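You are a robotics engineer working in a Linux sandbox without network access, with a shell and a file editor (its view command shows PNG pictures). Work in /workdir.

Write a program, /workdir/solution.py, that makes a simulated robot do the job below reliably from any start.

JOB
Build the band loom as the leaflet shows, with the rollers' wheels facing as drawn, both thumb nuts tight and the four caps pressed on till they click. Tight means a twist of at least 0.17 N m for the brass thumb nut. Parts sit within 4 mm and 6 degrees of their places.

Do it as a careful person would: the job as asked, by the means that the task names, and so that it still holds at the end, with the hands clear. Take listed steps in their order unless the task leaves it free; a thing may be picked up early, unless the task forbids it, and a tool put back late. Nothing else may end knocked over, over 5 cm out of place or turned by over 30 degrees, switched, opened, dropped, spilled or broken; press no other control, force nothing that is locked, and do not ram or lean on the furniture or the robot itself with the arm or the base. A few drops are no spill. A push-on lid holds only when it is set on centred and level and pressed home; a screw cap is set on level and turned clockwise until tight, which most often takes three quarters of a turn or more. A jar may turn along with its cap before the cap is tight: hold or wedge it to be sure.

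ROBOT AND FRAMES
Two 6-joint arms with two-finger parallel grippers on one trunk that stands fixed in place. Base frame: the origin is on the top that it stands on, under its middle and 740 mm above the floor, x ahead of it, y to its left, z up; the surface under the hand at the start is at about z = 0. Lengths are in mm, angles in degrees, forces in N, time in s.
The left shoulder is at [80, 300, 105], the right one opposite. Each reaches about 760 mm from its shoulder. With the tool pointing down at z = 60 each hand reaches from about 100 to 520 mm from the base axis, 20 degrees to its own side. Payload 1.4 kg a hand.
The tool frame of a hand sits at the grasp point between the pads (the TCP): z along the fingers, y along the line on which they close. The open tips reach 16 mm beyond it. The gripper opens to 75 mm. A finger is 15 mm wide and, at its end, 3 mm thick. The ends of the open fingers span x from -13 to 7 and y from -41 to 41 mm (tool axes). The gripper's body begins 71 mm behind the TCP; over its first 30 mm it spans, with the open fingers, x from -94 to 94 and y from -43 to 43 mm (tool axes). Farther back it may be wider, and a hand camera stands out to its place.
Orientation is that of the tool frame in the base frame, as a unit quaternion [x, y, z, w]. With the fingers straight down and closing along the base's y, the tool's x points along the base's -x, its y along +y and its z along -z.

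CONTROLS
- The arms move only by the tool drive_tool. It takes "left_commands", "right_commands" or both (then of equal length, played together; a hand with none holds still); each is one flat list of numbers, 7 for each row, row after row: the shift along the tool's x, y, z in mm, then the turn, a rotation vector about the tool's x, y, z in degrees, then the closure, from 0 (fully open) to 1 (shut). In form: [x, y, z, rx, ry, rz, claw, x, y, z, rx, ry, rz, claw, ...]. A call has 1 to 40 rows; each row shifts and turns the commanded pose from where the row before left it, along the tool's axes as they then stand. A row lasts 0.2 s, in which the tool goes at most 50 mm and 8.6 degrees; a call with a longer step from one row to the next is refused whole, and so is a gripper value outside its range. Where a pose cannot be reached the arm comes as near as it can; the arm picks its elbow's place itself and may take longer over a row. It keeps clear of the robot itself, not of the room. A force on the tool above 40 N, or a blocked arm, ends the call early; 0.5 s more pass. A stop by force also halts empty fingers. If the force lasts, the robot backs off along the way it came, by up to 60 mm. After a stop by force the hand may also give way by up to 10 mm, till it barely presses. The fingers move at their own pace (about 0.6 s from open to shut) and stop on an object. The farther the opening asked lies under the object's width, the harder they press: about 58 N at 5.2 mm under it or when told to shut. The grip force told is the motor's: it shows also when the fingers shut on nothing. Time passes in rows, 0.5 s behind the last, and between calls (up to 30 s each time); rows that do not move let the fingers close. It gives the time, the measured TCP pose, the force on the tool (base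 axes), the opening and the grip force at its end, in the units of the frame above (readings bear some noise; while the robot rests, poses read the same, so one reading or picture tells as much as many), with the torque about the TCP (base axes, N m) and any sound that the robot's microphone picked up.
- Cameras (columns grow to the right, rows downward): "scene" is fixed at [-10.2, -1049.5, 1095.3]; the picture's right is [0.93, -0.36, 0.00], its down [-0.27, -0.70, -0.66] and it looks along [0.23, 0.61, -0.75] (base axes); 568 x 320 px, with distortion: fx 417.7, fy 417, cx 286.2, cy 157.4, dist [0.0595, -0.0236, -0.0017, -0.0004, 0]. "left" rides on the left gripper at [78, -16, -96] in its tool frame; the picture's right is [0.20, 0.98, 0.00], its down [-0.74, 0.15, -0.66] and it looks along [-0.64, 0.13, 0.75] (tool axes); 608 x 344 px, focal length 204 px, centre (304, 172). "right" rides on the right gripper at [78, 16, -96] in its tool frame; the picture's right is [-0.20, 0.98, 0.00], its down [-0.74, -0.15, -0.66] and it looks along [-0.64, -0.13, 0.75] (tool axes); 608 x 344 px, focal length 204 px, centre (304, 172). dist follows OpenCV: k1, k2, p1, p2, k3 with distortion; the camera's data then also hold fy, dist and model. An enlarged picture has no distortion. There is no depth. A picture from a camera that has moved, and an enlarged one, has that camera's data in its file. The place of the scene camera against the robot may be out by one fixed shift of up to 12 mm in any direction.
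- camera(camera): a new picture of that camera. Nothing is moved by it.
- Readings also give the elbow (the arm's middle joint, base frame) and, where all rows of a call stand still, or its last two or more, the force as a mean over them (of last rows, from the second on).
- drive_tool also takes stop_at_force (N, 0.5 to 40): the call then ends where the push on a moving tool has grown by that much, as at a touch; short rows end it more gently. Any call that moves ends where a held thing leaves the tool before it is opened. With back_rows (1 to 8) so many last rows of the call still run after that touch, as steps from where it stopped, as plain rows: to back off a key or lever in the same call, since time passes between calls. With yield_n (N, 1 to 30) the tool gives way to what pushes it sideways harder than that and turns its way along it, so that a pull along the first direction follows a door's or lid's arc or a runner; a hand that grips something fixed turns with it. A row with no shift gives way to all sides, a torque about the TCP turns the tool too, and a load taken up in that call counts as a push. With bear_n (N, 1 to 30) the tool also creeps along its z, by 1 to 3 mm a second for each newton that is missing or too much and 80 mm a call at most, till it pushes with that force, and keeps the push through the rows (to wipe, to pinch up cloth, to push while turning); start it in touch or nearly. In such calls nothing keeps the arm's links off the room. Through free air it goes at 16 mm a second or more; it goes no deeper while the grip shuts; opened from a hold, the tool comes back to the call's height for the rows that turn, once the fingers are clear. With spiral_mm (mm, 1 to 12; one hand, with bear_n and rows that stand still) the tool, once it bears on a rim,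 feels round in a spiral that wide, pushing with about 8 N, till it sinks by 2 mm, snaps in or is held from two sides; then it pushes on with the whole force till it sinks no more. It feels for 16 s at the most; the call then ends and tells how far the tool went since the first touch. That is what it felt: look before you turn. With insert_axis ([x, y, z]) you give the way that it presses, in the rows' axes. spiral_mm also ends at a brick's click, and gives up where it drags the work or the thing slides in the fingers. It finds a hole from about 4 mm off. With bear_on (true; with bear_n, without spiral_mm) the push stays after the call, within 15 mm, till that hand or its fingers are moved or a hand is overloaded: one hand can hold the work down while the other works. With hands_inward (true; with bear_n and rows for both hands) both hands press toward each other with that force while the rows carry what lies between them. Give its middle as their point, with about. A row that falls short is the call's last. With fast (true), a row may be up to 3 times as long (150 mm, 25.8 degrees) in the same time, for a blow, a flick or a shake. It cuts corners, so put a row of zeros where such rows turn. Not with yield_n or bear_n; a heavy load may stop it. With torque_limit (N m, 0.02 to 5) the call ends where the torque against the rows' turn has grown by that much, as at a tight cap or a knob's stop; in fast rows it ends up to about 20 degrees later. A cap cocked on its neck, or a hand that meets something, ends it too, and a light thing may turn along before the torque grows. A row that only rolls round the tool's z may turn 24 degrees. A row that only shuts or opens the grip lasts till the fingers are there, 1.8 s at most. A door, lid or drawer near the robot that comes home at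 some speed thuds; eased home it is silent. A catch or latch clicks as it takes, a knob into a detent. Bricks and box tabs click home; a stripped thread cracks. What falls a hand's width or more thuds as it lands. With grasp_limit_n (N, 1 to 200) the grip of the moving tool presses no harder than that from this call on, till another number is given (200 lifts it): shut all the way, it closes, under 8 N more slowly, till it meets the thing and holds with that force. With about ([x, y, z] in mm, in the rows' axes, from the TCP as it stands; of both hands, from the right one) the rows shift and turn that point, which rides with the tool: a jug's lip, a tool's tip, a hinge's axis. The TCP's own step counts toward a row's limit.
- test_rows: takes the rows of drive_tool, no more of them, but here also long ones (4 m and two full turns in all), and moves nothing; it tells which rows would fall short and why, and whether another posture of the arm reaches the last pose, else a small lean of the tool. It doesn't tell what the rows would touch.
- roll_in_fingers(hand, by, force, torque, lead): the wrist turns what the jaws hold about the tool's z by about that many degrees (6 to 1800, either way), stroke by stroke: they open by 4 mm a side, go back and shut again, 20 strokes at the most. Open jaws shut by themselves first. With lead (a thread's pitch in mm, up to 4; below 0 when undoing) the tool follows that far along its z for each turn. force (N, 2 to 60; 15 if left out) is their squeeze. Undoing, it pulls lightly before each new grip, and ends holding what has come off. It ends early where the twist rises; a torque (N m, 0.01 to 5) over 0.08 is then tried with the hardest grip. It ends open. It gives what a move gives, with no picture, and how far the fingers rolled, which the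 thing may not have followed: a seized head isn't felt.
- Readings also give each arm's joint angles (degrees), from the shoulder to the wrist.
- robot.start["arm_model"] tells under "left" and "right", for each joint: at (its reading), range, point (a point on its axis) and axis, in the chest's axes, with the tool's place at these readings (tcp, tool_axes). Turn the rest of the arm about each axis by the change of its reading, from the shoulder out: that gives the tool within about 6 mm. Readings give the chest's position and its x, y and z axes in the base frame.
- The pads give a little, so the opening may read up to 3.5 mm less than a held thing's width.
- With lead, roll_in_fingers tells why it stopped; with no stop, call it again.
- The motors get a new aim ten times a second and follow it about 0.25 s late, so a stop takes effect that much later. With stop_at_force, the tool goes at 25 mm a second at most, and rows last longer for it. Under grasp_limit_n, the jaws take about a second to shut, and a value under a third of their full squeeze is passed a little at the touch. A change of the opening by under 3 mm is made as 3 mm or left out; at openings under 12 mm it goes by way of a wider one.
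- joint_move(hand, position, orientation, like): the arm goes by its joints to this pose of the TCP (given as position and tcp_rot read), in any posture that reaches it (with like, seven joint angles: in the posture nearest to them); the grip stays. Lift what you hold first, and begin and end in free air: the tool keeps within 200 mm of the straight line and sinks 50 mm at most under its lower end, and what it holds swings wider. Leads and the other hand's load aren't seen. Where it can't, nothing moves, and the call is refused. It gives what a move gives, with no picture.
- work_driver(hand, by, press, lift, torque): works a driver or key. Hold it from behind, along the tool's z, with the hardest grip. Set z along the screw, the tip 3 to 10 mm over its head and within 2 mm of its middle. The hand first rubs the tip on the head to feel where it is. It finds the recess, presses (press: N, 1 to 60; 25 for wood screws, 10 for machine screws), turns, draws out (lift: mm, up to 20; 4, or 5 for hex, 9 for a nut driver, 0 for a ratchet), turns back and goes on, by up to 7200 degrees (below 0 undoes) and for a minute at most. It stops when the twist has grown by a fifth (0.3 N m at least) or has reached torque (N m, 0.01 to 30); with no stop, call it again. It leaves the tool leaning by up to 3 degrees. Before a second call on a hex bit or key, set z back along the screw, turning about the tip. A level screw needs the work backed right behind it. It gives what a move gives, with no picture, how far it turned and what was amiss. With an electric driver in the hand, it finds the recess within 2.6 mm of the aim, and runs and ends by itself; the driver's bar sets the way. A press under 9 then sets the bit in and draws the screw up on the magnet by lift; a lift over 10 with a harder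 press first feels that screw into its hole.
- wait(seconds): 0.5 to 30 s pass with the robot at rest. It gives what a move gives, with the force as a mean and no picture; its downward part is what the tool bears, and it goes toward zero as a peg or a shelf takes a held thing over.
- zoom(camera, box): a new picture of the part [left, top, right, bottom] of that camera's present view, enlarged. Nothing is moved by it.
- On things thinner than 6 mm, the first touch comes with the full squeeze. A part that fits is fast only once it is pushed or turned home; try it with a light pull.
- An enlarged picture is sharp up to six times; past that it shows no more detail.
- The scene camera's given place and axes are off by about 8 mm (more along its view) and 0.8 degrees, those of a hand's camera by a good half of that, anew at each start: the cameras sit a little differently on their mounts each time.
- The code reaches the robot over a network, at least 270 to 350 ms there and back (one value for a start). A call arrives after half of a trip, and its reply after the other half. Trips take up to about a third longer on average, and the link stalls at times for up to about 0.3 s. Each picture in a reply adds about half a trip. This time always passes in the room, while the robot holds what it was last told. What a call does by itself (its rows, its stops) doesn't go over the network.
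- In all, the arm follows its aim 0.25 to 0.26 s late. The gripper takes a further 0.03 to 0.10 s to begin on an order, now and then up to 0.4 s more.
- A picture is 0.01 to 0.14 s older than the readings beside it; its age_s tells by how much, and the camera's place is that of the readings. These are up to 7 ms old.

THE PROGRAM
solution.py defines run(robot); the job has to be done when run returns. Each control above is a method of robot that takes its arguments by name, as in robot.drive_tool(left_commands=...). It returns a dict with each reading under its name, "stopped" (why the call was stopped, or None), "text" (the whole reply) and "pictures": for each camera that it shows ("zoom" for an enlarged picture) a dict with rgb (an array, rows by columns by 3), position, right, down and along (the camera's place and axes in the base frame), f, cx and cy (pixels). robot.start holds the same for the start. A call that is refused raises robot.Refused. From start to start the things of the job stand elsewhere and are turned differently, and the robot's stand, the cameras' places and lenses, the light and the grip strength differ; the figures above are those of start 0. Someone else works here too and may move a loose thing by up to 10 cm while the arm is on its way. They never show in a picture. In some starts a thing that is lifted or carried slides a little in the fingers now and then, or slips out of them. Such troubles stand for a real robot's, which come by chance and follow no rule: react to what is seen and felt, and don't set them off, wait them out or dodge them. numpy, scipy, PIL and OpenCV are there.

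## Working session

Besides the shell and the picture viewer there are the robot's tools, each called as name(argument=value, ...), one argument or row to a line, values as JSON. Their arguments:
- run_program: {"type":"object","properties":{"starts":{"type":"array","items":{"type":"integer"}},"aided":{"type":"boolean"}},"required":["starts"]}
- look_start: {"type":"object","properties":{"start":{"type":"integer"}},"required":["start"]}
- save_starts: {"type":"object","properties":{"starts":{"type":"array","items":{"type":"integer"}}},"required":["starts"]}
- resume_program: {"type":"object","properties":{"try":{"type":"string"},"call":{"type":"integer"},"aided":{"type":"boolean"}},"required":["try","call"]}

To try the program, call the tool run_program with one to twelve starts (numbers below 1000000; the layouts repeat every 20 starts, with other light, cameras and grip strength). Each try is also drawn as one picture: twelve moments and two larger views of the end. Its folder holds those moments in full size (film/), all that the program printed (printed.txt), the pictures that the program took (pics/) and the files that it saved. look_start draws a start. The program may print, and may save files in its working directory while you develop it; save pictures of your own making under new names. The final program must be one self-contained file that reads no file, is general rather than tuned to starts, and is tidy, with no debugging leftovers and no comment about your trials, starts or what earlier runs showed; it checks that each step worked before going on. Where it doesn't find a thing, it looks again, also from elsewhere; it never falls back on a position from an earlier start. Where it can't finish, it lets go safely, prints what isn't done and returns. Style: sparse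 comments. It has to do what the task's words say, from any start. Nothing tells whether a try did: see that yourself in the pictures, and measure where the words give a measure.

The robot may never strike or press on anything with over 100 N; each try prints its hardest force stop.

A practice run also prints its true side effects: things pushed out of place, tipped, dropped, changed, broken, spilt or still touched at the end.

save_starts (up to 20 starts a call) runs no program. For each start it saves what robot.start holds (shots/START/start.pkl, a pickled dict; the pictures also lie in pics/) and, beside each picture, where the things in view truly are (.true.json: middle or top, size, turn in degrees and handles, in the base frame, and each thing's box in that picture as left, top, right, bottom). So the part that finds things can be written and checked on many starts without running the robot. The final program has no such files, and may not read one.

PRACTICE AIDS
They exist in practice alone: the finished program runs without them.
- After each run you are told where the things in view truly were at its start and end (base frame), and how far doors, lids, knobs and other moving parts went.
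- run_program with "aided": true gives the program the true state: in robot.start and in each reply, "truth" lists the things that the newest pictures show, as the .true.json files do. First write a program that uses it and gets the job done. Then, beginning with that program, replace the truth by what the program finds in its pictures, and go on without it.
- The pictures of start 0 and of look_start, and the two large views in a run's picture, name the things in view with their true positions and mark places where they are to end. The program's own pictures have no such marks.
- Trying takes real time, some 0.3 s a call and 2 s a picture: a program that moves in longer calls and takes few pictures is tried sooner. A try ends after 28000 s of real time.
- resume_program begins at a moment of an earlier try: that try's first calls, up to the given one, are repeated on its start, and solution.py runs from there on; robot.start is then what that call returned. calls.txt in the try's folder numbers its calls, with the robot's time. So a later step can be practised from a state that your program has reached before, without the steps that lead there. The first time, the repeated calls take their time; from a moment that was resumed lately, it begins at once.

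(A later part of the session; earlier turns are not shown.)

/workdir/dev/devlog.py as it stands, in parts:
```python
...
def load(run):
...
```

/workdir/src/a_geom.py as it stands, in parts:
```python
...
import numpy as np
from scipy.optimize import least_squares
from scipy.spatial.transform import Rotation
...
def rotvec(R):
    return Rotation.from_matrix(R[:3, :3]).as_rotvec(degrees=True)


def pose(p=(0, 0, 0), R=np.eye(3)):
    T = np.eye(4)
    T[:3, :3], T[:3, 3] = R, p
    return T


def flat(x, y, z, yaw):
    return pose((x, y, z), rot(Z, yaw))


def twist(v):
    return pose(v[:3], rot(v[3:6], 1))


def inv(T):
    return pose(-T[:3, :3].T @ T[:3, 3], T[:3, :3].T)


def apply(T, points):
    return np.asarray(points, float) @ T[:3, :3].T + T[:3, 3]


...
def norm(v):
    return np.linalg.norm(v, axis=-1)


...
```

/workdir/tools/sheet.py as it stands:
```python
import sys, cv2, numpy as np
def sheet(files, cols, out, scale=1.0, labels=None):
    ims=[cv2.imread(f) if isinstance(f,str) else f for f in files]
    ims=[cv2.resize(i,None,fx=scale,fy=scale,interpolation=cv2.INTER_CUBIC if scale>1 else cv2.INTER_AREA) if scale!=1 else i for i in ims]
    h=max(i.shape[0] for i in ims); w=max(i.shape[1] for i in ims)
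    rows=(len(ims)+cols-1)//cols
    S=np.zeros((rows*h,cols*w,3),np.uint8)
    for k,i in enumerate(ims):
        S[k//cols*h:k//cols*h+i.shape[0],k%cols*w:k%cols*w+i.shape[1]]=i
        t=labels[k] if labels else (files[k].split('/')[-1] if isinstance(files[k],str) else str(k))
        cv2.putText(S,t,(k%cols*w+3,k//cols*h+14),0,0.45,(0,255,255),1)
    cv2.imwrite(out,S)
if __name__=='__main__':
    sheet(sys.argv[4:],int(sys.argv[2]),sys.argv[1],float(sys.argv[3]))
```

run_program(
  starts=[7,11],
  aided=true,
)

```text
start 7: the program ran to its end; ended at 171 s after 148 calls; force stops 0; side effects: none; picture: runs/008_start7/film.png
truly, at the start (base frame, mm): notched loom post middle [189.0, 196.0, 54.0], turned -90.0 degrees; notched loom post middle [254.0, 195.0, 54.0], turned -90.0 degrees; notched loom post middle [189.0, 114.0, 54.0], turned -90.0 degrees; notched loom post middle [254.0, 113.0, 54.0], turned -90.0 degrees; green cloth roller middle [276.0, -388.0, 30.0], turned -90.0 degrees; red warp roller middle [276.0, -460.0, 30.0], turned -90.0 degrees; white warp comb middle [364.0, 106.0, 47.0], turned -90.0 degrees; orange card pack middle [354.0, 190.0, 37.0], turned -90.0 degrees; brown clamp bar middle [411.0, -439.0, 14.0], turned 127.0 degrees; black post cap middle [409.0, -142.0, 10.0], turned 144.0 degrees; black post cap middle [174.0, -91.0, 10.0], turned 75.0 degrees; black post cap middle [435.0, -303.0, 10.0], turned 65.0 degrees; black post cap middle [417.0, -245.0, 10.0], turned -95.0 degrees; brass thumb nut middle [412.0, -543.0, 7.0], turned 161.0 degrees; brass thumb nut middle [150.0, -285.0, 7.0], turned -66.0 degrees; wooden top ring middle [392.0, 380.0, 22.0], turned -90.0 degrees
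truly, at the end (base frame, mm): notched loom post middle [189.0, 196.0, 54.0], turned -90.0 degrees; notched loom post middle [254.0, 195.0, 54.0], turned -90.0 degrees; notched loom post middle [189.0, 114.0, 54.0], turned -90.0 degrees; notched loom post middle [254.0, 113.0, 54.0], turned -90.0 degrees; green cloth roller middle [276.0, -388.0, 30.0], turned -90.0 degrees; red warp roller middle [276.0, -460.0, 30.0], turned -90.0 degrees; white warp comb middle [364.0, 106.0, 47.0], turned -90.0 degrees; orange card pack middle [354.0, 190.0, 37.0], turned -90.0 degrees; brown clamp bar middle [411.0, -439.0, 14.0], turned 127.0 degrees; black post cap middle [409.0, -142.0, 10.0], turned 144.0 degrees; black post cap middle [174.0, -91.0, 10.0], turned 75.0 degrees; black post cap middle [435.0, -303.0, 10.0], turned 65.0 degrees; black post cap middle [417.0, -245.0, 10.0], turned -95.0 degrees; brass thumb nut middle [412.0, -543.0, 7.0], turned 161.0 degrees; brass thumb nut middle [150.0, -285.0, 7.0], turned -66.0 degrees; brass dome nut middle [224.0, 435.0, 17.0], turned 90.0 degrees
[]
[]
[]
[]

start 11: the program ran to its end; ended at 152 s after 148 calls; force stops 0; side effects: none; picture: runs/008_start11/film.png
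truly, at the start (base frame, mm): notched loom post middle [260.0, 259.0, 54.0], turned -93.0 degrees; notched loom post middle [325.0, 256.0, 54.0], turned -93.0 degrees; notched loom post middle [255.0, 177.0, 54.0], turned -93.0 degrees; notched loom post middle [320.0, 174.0, 54.0], turned -93.0 degrees; green cloth roller middle [326.0, -338.0, 30.0], turned -90.0 degrees; red warp roller middle [326.0, -410.0, 30.0], turned -90.0 degrees; white warp comb middle [430.0, 161.0, 47.0], turned -93.0 degrees; orange card pack middle [424.0, 245.0, 37.0], turned -93.0 degrees; brown clamp bar middle [467.0, -221.0, 6.0], turned 116.0 degrees; black post cap middle [451.0, -118.0, 10.0], turned 132.0 degrees; black post cap middle [472.0, -51.0, 10.0], turned -2.0 degrees; black post cap middle [470.0, -498.0, 10.0], turned -71.0 degrees; brass thumb nut middle [451.0, -377.0, 15.0], turned -129.0 degrees; brass thumb nut middle [201.0, -348.0, 7.0], turned 35.0 degrees; blue parts board middle [382.0, -375.0, 16.0], turned -90.0 degrees; green round bead middle [332.0, 375.0, 17.0], turned -90.0 degrees
truly, at the end (base frame, mm): notched loom post middle [260.0, 259.0, 54.0], turned -93.0 degrees; notched loom post middle [325.0, 256.0, 54.0], turned -93.0 degrees; notched loom post middle [255.0, 177.0, 54.0], turned -93.0 degrees; notched loom post middle [320.0, 174.0, 54.0], turned -93.0 degrees; green cloth roller middle [326.0, -338.0, 30.0], turned -90.0 degrees; red warp roller middle [326.0, -410.0, 30.0], turned -90.0 degrees; white warp comb middle [430.0, 161.0, 47.0], turned -93.0 degrees; orange card pack middle [424.0, 245.0, 37.0], turned -93.0 degrees; brown clamp bar middle [467.0, -221.0, 6.0], turned 116.0 degrees; black post cap middle [451.0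, -118.0, 10.0], turned 132.0 degrees; black post cap middle [472.0, -51.0, 10.0], turned -2.0 degrees; black post cap middle [470.0, -498.0, 10.0], turned -71.0 degrees; brass thumb nut middle [451.0, -377.0, 15.0], turned -129.0 degrees; brass thumb nut middle [201.0, -348.0, 7.0], turned 35.0 degrees; brass dome nut middle [274.0, 485.0, 17.0], turned 90.0 degrees; brass dome nut middle [274.0, 430.0, 17.0], turned 90.0 degrees
truly, parts that move: teal kit box left front ear turns from 90 (shut) to 0 (open) degrees: -0 at the start, -0 to -0 on the way, -0 at the end; teal kit box left side turns from 90 (shut) to 0 (open) degrees: 0 at the start, 0 to 0 on the way, 0 at the end
[]
[]
[]
[]
```

```bash
cd /workdir; cat > dev/common.py <<'E'
import sys,os,glob,pickle,numpy as np,cv2
sys.path[:0]=['/workdir/dev','/workdir/tools']
import devlog
from sheet import sheet
np.set_printoptions(precision=2,suppress=True,linewidth=170)
def source(names=None):
    return '\n\n'.join(open(f).read() for f in sorted(glob.glob('/workdir/src/*.py')) if names is None or os.path.basename(f)[0] in names)
def bgr(p): return np.ascontiguousarray(p['rgb'][:,:,::-1])
def campose(p):
    T=np.eye(4); T[:3,:3]=np.c_[p['right'],p['down'],p['along']]; T[:3,3]=p['position']; return T
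E
python3 - <<'E'
exec(open('/workdir/dev/common.py').read()); exec(source())
L=devlog.load('/workdir/runs/008_start7')
pics=[bgr(list(r['pictures'].values())[0]) for n,name,kw,r in L if name=='camera']
z=[bgr(r['pictures']['zoom']) for n,name,kw,r in L if name=='zoom']
sheet(pics[:6]+z[:6],3,'/workdir/view/a.png')
# rectified scene zooms
ims=[]
for n,name,kw,r in L[-4:]:
    p=r['pictures']['zoom']; C=inv(campose(p))
    xs,ys=np.meshgrid(np.arange(60,-360,-0.25),np.arange(370,180,-0.25))
    P=apply(C,np.dstack([ys,xs,0*xs+20])); uv=P[...,:2]/P[...,2:]*p['f']+(p['cx'],p['cy'])
    ims.append(cv2.remap(bgr(p),uv[...,0].astype('f'),uv[...,1].astype('f'),cv2.INTER_LINEAR))
im=ims[0]
for i in ims[1:]: im=np.where((im.min(2)>30)[...,None],im,i)
cv2.imwrite('/workdir/view/b.png',im)
E
```

```text
(no output)
```

View /workdir/view/a.png

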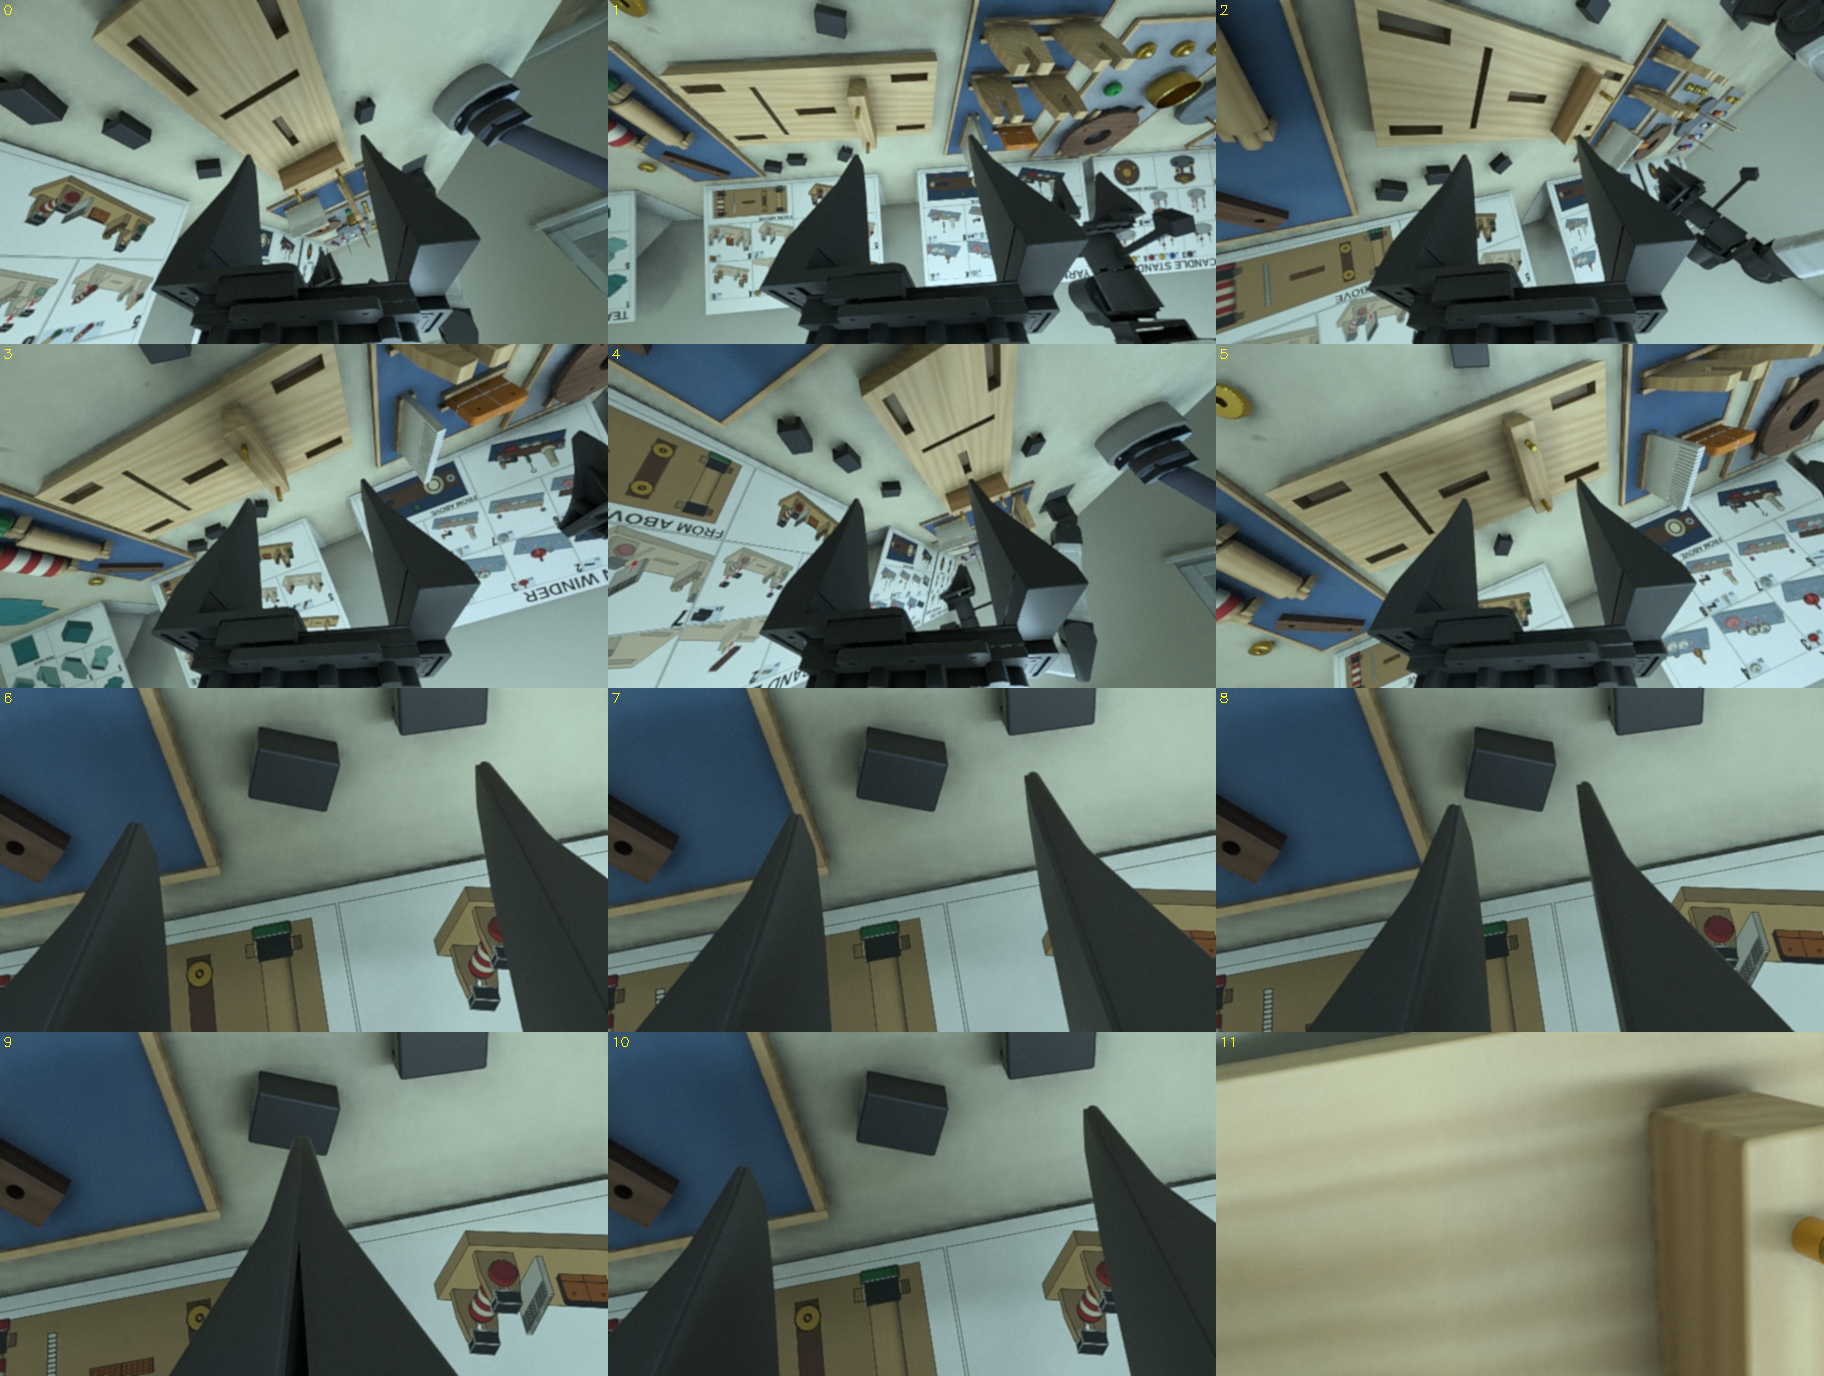

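View /workdir/view/b.png

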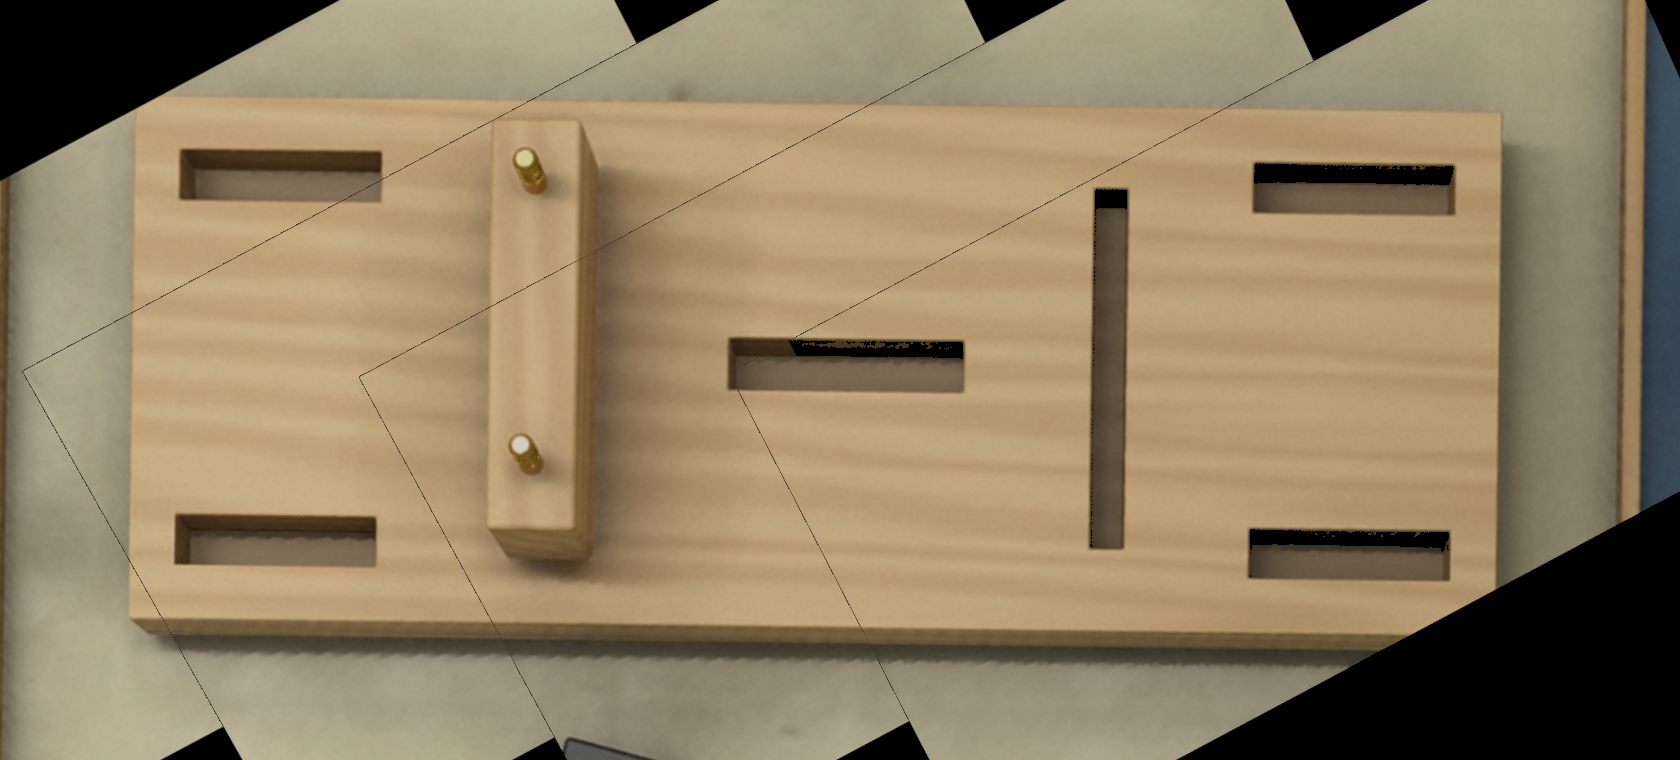

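```bash
cd /workdir; cat > src/b_vision.py <<'E'
class Shape:
    """Edges to look for in pictures, and convex solids that hide things or must be avoided."""

    def __init__(self, step=3.0):
        self.step, self.edges, self.rods, self.solids = step, np.zeros((0, 5, 3)), [], []

    def line(self, a, b, face1, face2, bright=(0, 0, 0), trim=1.0):
        a, b = np.asarray(a, float), np.asarray(b, float)
        length = norm(b - a)
        count = max(1, round((length - 2 * trim) / self.step))
        for t in trim + (np.arange(count) + 0.5) / count * (length - 2 * trim):
            row = [a + (b - a) * t / length, (b - a) / length, face1, face2, bright]
            self.edges = np.concatenate([self.edges, [row]])
        return self

    def solid(self, points):
        hull = ConvexHull(points)
        self.solids.append((np.unique(hull.equations.round(5), axis=0), hull.points[hull.vertices]))
        return self

    def prism(self, outline, low, high, frame=np.eye(3), convex=True):
        """An anticlockwise outline in the frame's xy plane, drawn out along its z."""
        ends = [np.c_[outline, np.full(len(outline), h)] @ frame.T for h in (low, high)]
        axis = frame[:, 2]
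        sides = np.cross(np.roll(ends[0], -1, axis=0) - ends[0], axis)
        sides /= norm(sides)[:, None]
        for i, side in enumerate(sides):
            for ring, face in zip(ends, (-axis, axis)):
                self.line(ring[i], ring[(i + 1) % len(ring)], side, face)
            if side @ sides[i - 1] < 0.8:
                self.line(ends[0][i], ends[1][i], side, sides[i - 1])
        return self.solid(np.concatenate(ends)) if convex else self

    def box(self, x, y, low, high, at=(0, 0)):
        return self.prism(rectangle(x, y) + at, low, high)

    def opening(self, outline, height, frame=np.eye(3)):
        """The rim of a hole in the face at this height; the face is brighter than the hole."""
        ring, up = np.c_[outline, np.full(len(outline), height)] @ frame.T, frame[:, 2]
        for a, b in zip(ring, np.roll(ring, -1, axis=0)):
            self.line(a, b, up, up, np.cross(b - a, up), trim=min(1.0, norm(b - a) / 4))
        return self

    def rod(self, radius, low, high, frame=np.eye(3), at=(0, 0), rims=(True, True), bevel=0.0):
        count = int(np.clip(2 * np.pi * radius / self.step, 12, 40))
        axis, centre = frame[:, 2], frame @ (*at, 0)
        out = np.c_[circle(1, count), np.zeros(count)] @ frame.T
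        for h, sign, rim in zip((low, high), (-1, 1), rims):
            for r in out if rim else ():
                point = centre + r * (radius - bevel) + axis * (h - sign * bevel)
                self.edges = np.concatenate([self.edges, [[point, np.cross(axis, r), r, sign * axis, 0 * r]]])
        self.rods.append((centre + axis * (low + 1.5), centre + axis * (high - 1.5), radius))
        ring = np.c_[circle(radius - bevel, 12), np.zeros(12)] @ frame.T + centre
        return self.solid(np.concatenate([ring + axis * (low + bevel), ring + axis * (high - bevel)]))

    def seen_from(self, eye):
        """Points, directions and bright sides of the edges that face the eye."""
        point, along, face1, face2, bright = self.edges.transpose(1, 0, 2)
        ray = (eye - point) / norm(eye - point)[:, None]
        c1, c2 = (ray * face1).sum(1), (ray * face2).sum(1)
        keep = (np.maximum(c1, c2) > 0.05) & ((np.minimum(c1, c2) < 0.02) | (np.minimum(c1, c2) > 0.15))
        found = [np.stack([point, along, bright], 1)[keep]]
        for a, b, radius in self.rods:
            axis = (b - a) / norm(b - a)
            out = eye - a - axis * (axis @ (eye - a))
            c = radius / max(norm(out), radius)
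            for sign in (-1, 1):
                r = (c * out + sign * np.sqrt(1 - c * c) * np.cross(axis, out)) / norm(out) * radius
                found.append([[p + r, axis, 0 * r] for p in np.linspace(a, b, 1 + int(norm(b - a) / self.step))])
        found = np.concatenate(found)
        return found[~self.hides(eye, found[:, 0], -0.15)]

    def hides(self, eye, points, grow=0.0):
        hidden = np.zeros(len(points), bool)
        for planes, _ in self.solids:
            start = points @ planes[:, :3].T + planes[:, 3] - grow
            rate = (eye - points) @ planes[:, :3].T
            t = -start / np.where(abs(rate) < 1e-9, 1e-9, rate)
            enter, leave = np.where(rate < 0, t, 0).max(1), np.where(rate >= 0, t, 1).min(1)
            hidden |= np.maximum(enter, 0) < np.minimum(leave, 1)
        return hidden

    def distance(self, points):
        return np.min([(points @ p[:, :3].T + p[:, 3]).max(1) for p, _ in self.solids], axis=0)

    def corners(self):
        return np.concatenate([corners for _, corners in self.solids])


def rectangle(x, y):
    return np.array([(-x, -y), (x, -y), (x, y), (-x, y)]) / 2


def circle(radius, count):
    a = np.arange(count) * 2 * np.pi / count
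    return radius * np.c_[np.cos(a), np.sin(a)]


class Picture:
    def __init__(self, data):
        self.rgb = np.asarray(data["rgb"], np.float32)
        self.f, self.centre = data["f"], np.array([data["cx"], data["cy"]]) - 0.5
        self.size = np.array(self.rgb.shape[1::-1])

    def project(self, points):
        return points[..., :2] / np.maximum(points[..., 2:], 1) * self.f + self.centre

    def rays(self, pixels):
        return np.c_[(np.atleast_2d(pixels) - self.centre) / self.f, np.ones(len(np.atleast_2d(pixels)))]

    def inside(self, pixels, border=3):
        return ((pixels > border) & (pixels < self.size - 1 - border)).all(-1)

    def sample(self, pixels, image=None):
        p = pixels.astype(np.float32)
        return cv2.remap(self.rgb if image is None else image, p[..., 0], p[..., 1], cv2.INTER_LINEAR,
                         borderMode=cv2.BORDER_REPLICATE)

    def edge_peaks(self, pixels, normal, polarity, reach):
        """Strength and sub-pixel place of the colour steps along each normal."""
        s = np.arange(-reach - 4, reach + 5)
        line = pixels[:, None] + s[None, :, None] * normal[:, None]
        along = normal[:, None, ::-1] * (1, -1)
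        profile = sum(self.sample(line + k * along) for k in (-2, -1, 0, 1, 2)) / 5
        slope = gaussian_filter1d(profile, 0.9, axis=1, order=1)
        light = slope.mean(2)
        size = np.sqrt(light ** 2 + 2 * ((slope - light[..., None]) ** 2).sum(2))
        level = gaussian_filter1d(profile.mean(2), 2.5, axis=1) + 40
        before, here, after = size[:, 3:-5], size[:, 4:-4], size[:, 5:-3]
        peak = (here > before) & (here >= after) & (light[:, 4:-4] * polarity[:, None] >= 0)
        contrast = here / level[:, 4:-4]
        strength = peak * np.clip((contrast - 0.008) / (contrast + 0.02), 0, 1)
        return strength, s[4:-4] + peak * (after - before) / (2 * np.maximum(2 * here - before - after, 1e-6))


class Fit:
    """Pose of a shape in the camera's frame, fitted to the edges in pictures from one place.

    spread maps unit noise to twists in the shape's frame and says how far off the guess may be.
    hidden tells which points in the camera's frame other things cover."""

    def __init__(self, pictures, shape, guess, spread, hidden=None, keep=None):
        self.pictures, self.shape, self.hidden, self.keep = pictures, shape, hidden, keep
        self.guess, self.spread, self.pose = guess, spread, guess
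        self.x, self.score, self.count = np.zeros(spread.shape[1]), 0.0, 0
        self.cov = spread @ spread.T
        random = np.random.default_rng(0)
        for width in (1.0, 0.25):
            if not self.search(width, random):
                return
        for sigma in (1.5, 1.0, 0.7):
            if not self.polish(sigma):
                return

    def move(self, x):
        self.x, self.pose = x, self.guess @ twist(self.spread @ x)

    def samples(self, pictures):
        point, along, bright = self.shape.seen_from(inv(self.pose)[:3, 3]).transpose(1, 0, 2)
        P, R = apply(self.pose, point), self.pose[:3, :3]
        free = P[:, 2] > 20
        if self.hidden:
            free &= ~self.hidden(P)
        if self.keep:
            free &= self.keep(point)
        for picture in pictures:
            pixels = picture.project(P)
            tangent = picture.project(P + 0.1 * along @ R.T) - pixels
            use = free & picture.inside(pixels) & (norm(tangent) > 0.02 * picture.f / np.maximum(P[:, 2], 1))
            if use.sum() < 2:
                continue
            free = free & ~use
            p, pixels = P[use], pixels[use]
            normal = tangent[use, ::-1] * (-1, 1) / norm(tangent[use])[:, None]
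            push = np.c_[normal, -(normal * p[:, :2]).sum(1) / p[:, 2]] * (picture.f / p[:, 2:]) @ R
            J = np.c_[push, np.radians(np.cross(point[use], push))]
            yield picture, pixels, normal, np.sign((push * bright[use]).sum(1)), J

    def search(self, width, random):
        """Annealed particle search over the edge responses, widest picture first."""
        found = list(self.samples(self.pictures[::-1] if width == 1 else self.pictures))
        if sum(len(f[1]) for f in found) < 8:
            return False
        J = np.concatenate([f[4] for f in found]) @ self.spread
        reach = int(np.clip(3 * width * np.percentile(norm(J), 80), 5, 70))
        strength = np.concatenate([f[0].edge_peaks(*f[1:4], reach)[0] for f in found])
        some = random.permutation(len(J))[:220]
        J, strength = J[some], strength[some]
        s = np.arange(2 * reach + 1)
        cloud = random.normal(size=(2500, len(self.x))) * width
        cloud[0] = 0
        shape = np.linalg.cholesky(np.linalg.inv(J.T @ J / len(J) + np.eye(len(self.x)) * (reach / width / 8) ** 2))
        for sigma in np.geomspace(max(reach / 8, 1.3), 1.2, 5):
            field = (strength[:, None, :] * np.exp(-0.5 * ((s[:, None] - s) / sigma) ** 2).astype("f")).max(2)
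            field = np.pad(field, ((0, 0), (1, 1)))
            place = np.clip(np.rint(cloud @ J.T).astype(int) + reach + 1, 0, 2 * reach + 2)
            score = field[np.arange(len(J)), place].mean(1) - 0.004 * ((cloud + self.x) ** 2).sum(1)
            best = cloud[np.argsort(-score)[:40]]
            noise = random.normal(size=(1200, len(self.x))) @ shape.T * sigma * 0.6
            cloud = np.concatenate([best, np.repeat(best, 30, axis=0) + noise])
        self.move(self.x + best[0])
        return True

    def polish(self, sigma):
        found = list(self.samples(self.pictures))
        if sum(len(f[1]) for f in found) < 8:
            self.score = 0.0
            return False
        peaks = [f[0].edge_peaks(*f[1:4], 5) for f in found]
        strength, place = (np.concatenate(v) for v in zip(*peaks))
        J = np.concatenate([f[4] for f in found]) @ self.spread
        noise = np.concatenate([np.hypot(1.2, 0.5 * norm(f[4][:, :3])) for f in found])
        rows, step = np.arange(len(J)), np.zeros(len(self.x))
        for _ in range(5):
            off = place - (J @ step)[:, None]
            weight = strength * np.exp(-0.5 * (off / (sigma * noise[:, None] / 1.2)) ** 2)
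            k = weight.argmax(1)
            w = weight[rows, k] / noise ** 2
            H = (J.T * w) @ J + np.eye(len(step))
            step = np.linalg.solve(H, (J.T * w) @ place[rows, k] - self.x)
        self.move(self.x + step)
        self.cov = self.spread @ np.linalg.inv(H) @ self.spread.T
        self.count = len(J)
        self.score = float(((strength > 0.15) & (abs(off) < 0.9 * noise[:, None])).any(1).mean())
        return True
E
sed -i 's/^from scipy.optimize import least_squares/from scipy.ndimage import gaussian_filter1d\nfrom scipy.optimize import least_squares\nfrom scipy.spatial import ConvexHull/' src/a_geom.py
cat >> dev/common.py <<'E'
def overlay(pic,shape,T,hidden=None,scale=2,im=None,col=(0,0,255)):
    if im is None: im=cv2.resize(np.ascontiguousarray(pic.rgb[:,:,::-1]).astype(np.uint8),None,fx=scale,fy=scale,interpolation=cv2.INTER_CUBIC)
    e=shape.seen_from(inv(T)[:3,3]); P=apply(T,e[:,0]); ok=P[:,2]>10
    if hidden: ok&=~hidden(P)
    for u,v in (pic.project(P[ok])+0.5)*scale-0.5:
        if abs(u)<1e4 and abs(v)<1e4: cv2.circle(im,(int(round(u*16)),int(round(v*16))),14,col,-1,cv2.LINE_AA,4)
    return im
E
cat > dev/t1.py <<'E'
exec(open('/workdir/dev/common.py').read()); exec(source('ab'))
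import time
def make_base(p):
    s=Shape(5).box(p['L'],p['W'],0,p['H'])
    s.edges=s.edges[s.edges[:,0,2]>1]
    for x in (-1,1):
        for y in (-1,1): s.opening(rectangle(p['pl'],p['pw'])+(x*p['px'],y*p['py']),p['H'])
    s.opening(rectangle(p['cl'],p['cw'])+(p['cx'],0),p['H'])
    s.opening(rectangle(p['kw'],p['kl'])+(p['kx'],0),p['H'])
    s.box(p['bw'],p['bl'],p['H'],p['bh'],(p['bx'],0))
    return s
P0=dict(L=340,W=130,H=20,pl=50.5,pw=12.6,px=134,py=45.5,cl=58.6,cw=12.6,cx=7.5,kw=8.6,kl=90.5,kx=73,bw=22,bl=100,bh=58,bx=-67)
if __name__=='__main__':
  base=make_base(P0)
  for run,B in (('008_start7',flat(280,-144,0,-90.6)),('008_start11',flat(325,-95,0,-90))):
    L=devlog.load('/workdir/runs/'+run); ims=[]; out=[]
    for i,(n,name,kw,r) in enumerate(L):
        if name!='camera': continue
        h=kw['camera']; d=r['pictures'][h]; pic=Picture(d); C=campose(d)
        dark=cv2.dilate((cv2.blur(pic.rgb.max(2),(3,3))<75).astype('u1')*(np.arange(344)>125)[:,None].astype('u1'),np.ones((5,5))).astype('f')
        hid=lambda P: pic.sample(pic.project(P)[None],dark)[0]>0.5
        G=inv(C)@B
        # spread: camera rotation about the camera, plus translation
        c=inv(G)[:3,3]; S=np.zeros((6,6)); S[:3,:3]=np.eye(3)*9
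        for k in range(3): S[3+k,3+k]=2.5; S[:3,3+k]=-np.radians(2.5)*np.cross(np.eye(3)[k],c)
        t=time.time(); f=Fit([pic],base,G,S,hid); f=Fit([pic],base,f.pose,S*0.3,hid)
        E=C@f.pose
        print(h,n,'%.2f %d %.2fs'%(f.score,f.count,time.time()-t),E[:3,3],rotvec(E@inv(B)),np.sqrt(np.diag(f.cov)))
        ims.append(overlay(pic,base,f.pose,hid,1)); out.append((h,L[i-2][3],L[i-1][3],d,f.pose,f.score,f.cov))
    pickle.dump(out,open(f'/workdir/view/{run}.pkl','wb'))
    sheet(ims[:6]+ims[-3:],3,f'/workdir/view/{run}.png')
E
python3 dev/t1.py | awk 'NR%3==0'
```

```text
right 19 0.93 288 0.11s [ 286.86 -148.34    2.26] [-2.27 -2.64  0.82] [0.22 0.24 0.33 0.27 0.15 0.09]
right 28 0.91 227 0.10s [ 290.31 -131.77   11.24] [ 0.86 -4.02  0.61] [0.26 0.22 0.32 0.27 0.16 0.11]
right 37 0.91 315 0.13s [ 290.78 -125.09   13.41] [ 1.89 -4.35  1.08] [0.19 0.26 0.4  0.25 0.16 0.1 ]
right 46 0.98 323 0.11s [ 284.28 -120.31   19.22] [ 2.85 -3.16  1.38] [0.17 0.16 0.34 0.34 0.16 0.08]
right 55 0.92 275 0.12s [ 292.3  -137.17   11.1 ] [ 0.12 -4.15  0.5 ] [0.23 0.23 0.37 0.26 0.14 0.09]
right 64 0.97 311 0.13s [ 278.81 -115.59   17.75] [ 4.31 -2.86  1.32] [0.16 0.17 0.35 0.34 0.18 0.08]
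right 73 0.97 350 0.14s [ 294.43 -138.41    5.82] [-0.53 -3.55  0.29] [0.17 0.15 0.39 0.33 0.17 0.07]
right 82 0.95 300 0.14s [ 291.57 -123.18   15.04] [ 2.45 -3.06 -0.01] [0.17 0.2  0.46 0.34 0.2  0.09]
left 103 0.92 373 0.11s [ 279.48 -119.22   -6.43] [3.13 1.79 0.82] [0.6  0.56 0.76 0.27 0.17 0.13]
left 112 0.89 372 0.11s [ 283.38 -113.44   -3.5 ] [3.17 1.89 0.65] [0.41 0.39 0.52 0.28 0.16 0.12]
left 121 0.99 302 0.11s [ 290.17 -114.81    1.19] [3.69 0.57 0.66] [0.27 0.15 0.47 0.34 0.17 0.07]
left 130 0.94 277 0.10s [ 282.86 -122.17   -5.86] [2.88 1.45 0.68] [0.62 0.29 0.52 0.34 0.15 0.12]
left 139 0.89 290 0.11s [ 277.27 -123.86   -0.76] [2.86 2.52 0.75] [0.52 0.25 0.45 0.3  0.15 0.11]
right 16 0.95 406 0.13s [ 331.28 -111.44   -6.8 ] [-1.09  3.75 -1.84] [0.17 0.34 0.26 0.17 0.12 0.13]
right 25 0.96 410 0.13s [ 331.41 -114.85   -3.87] [-1.1   3.47 -2.12] [0.2  0.32 0.27 0.16 0.13 0.13]
right 34 0.93 279 0.12s [ 329.18 -107.93   -3.99] [-0.97  3.32 -1.89] [0.22 0.34 0.45 0.29 0.2  0.13]
right 43 0.95 354 0.13s [ 318.1  -108.96   -5.54] [-1.04  4.53 -1.26] [0.19 0.35 0.42 0.22 0.16 0.13]
right 52 0.97 381 0.14s [ 316.46 -101.33   -6.14] [-0.51  5.36 -2.04] [0.17 0.31 0.37 0.24 0.16 0.12]
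right 61 0.99 303 0.12s [ 333.02 -122.21   -7.47] [-2.74  2.62 -2.5 ] [0.16 0.21 0.37 0.29 0.17 0.09]
right 70 0.95 330 0.12s [ 324.43 -102.87   -5.29] [ 0.14  5.04 -2.47] [0.22 0.31 0.34 0.2  0.14 0.12]
right 79 0.96 405 0.14s [ 326.23 -111.31   -0.54] [-0.88  3.85 -1.45] [0.28 0.39 0.39 0.19 0.13 0.11]
right 88 0.95 338 0.13s [ 322.31 -104.69   -5.96] [-0.9   5.08 -1.74] [0.14 0.33 0.32 0.22 0.15 0.14]
left 109 0.95 365 0.15s [321.51 -92.72  14.3 ] [-1.06  2.4   0.39] [0.57 0.45 0.6  0.24 0.14 0.11]
left 118 0.92 253 0.14s [324.46 -90.82   8.76] [-0.99  2.66  0.06] [0.46 0.21 0.53 0.37 0.16 0.11]
left 127 0.88 384 0.14s [325.9  -89.97  12.69] [-1.29  2.47  0.3 ] [0.43 0.3  0.42 0.23 0.13 0.08]
left 136 0.93 349 0.13s [328.16 -91.72  18.49] [-2.    2.43  0.66] [0.58 0.37 0.52 0.25 0.13 0.09]
```

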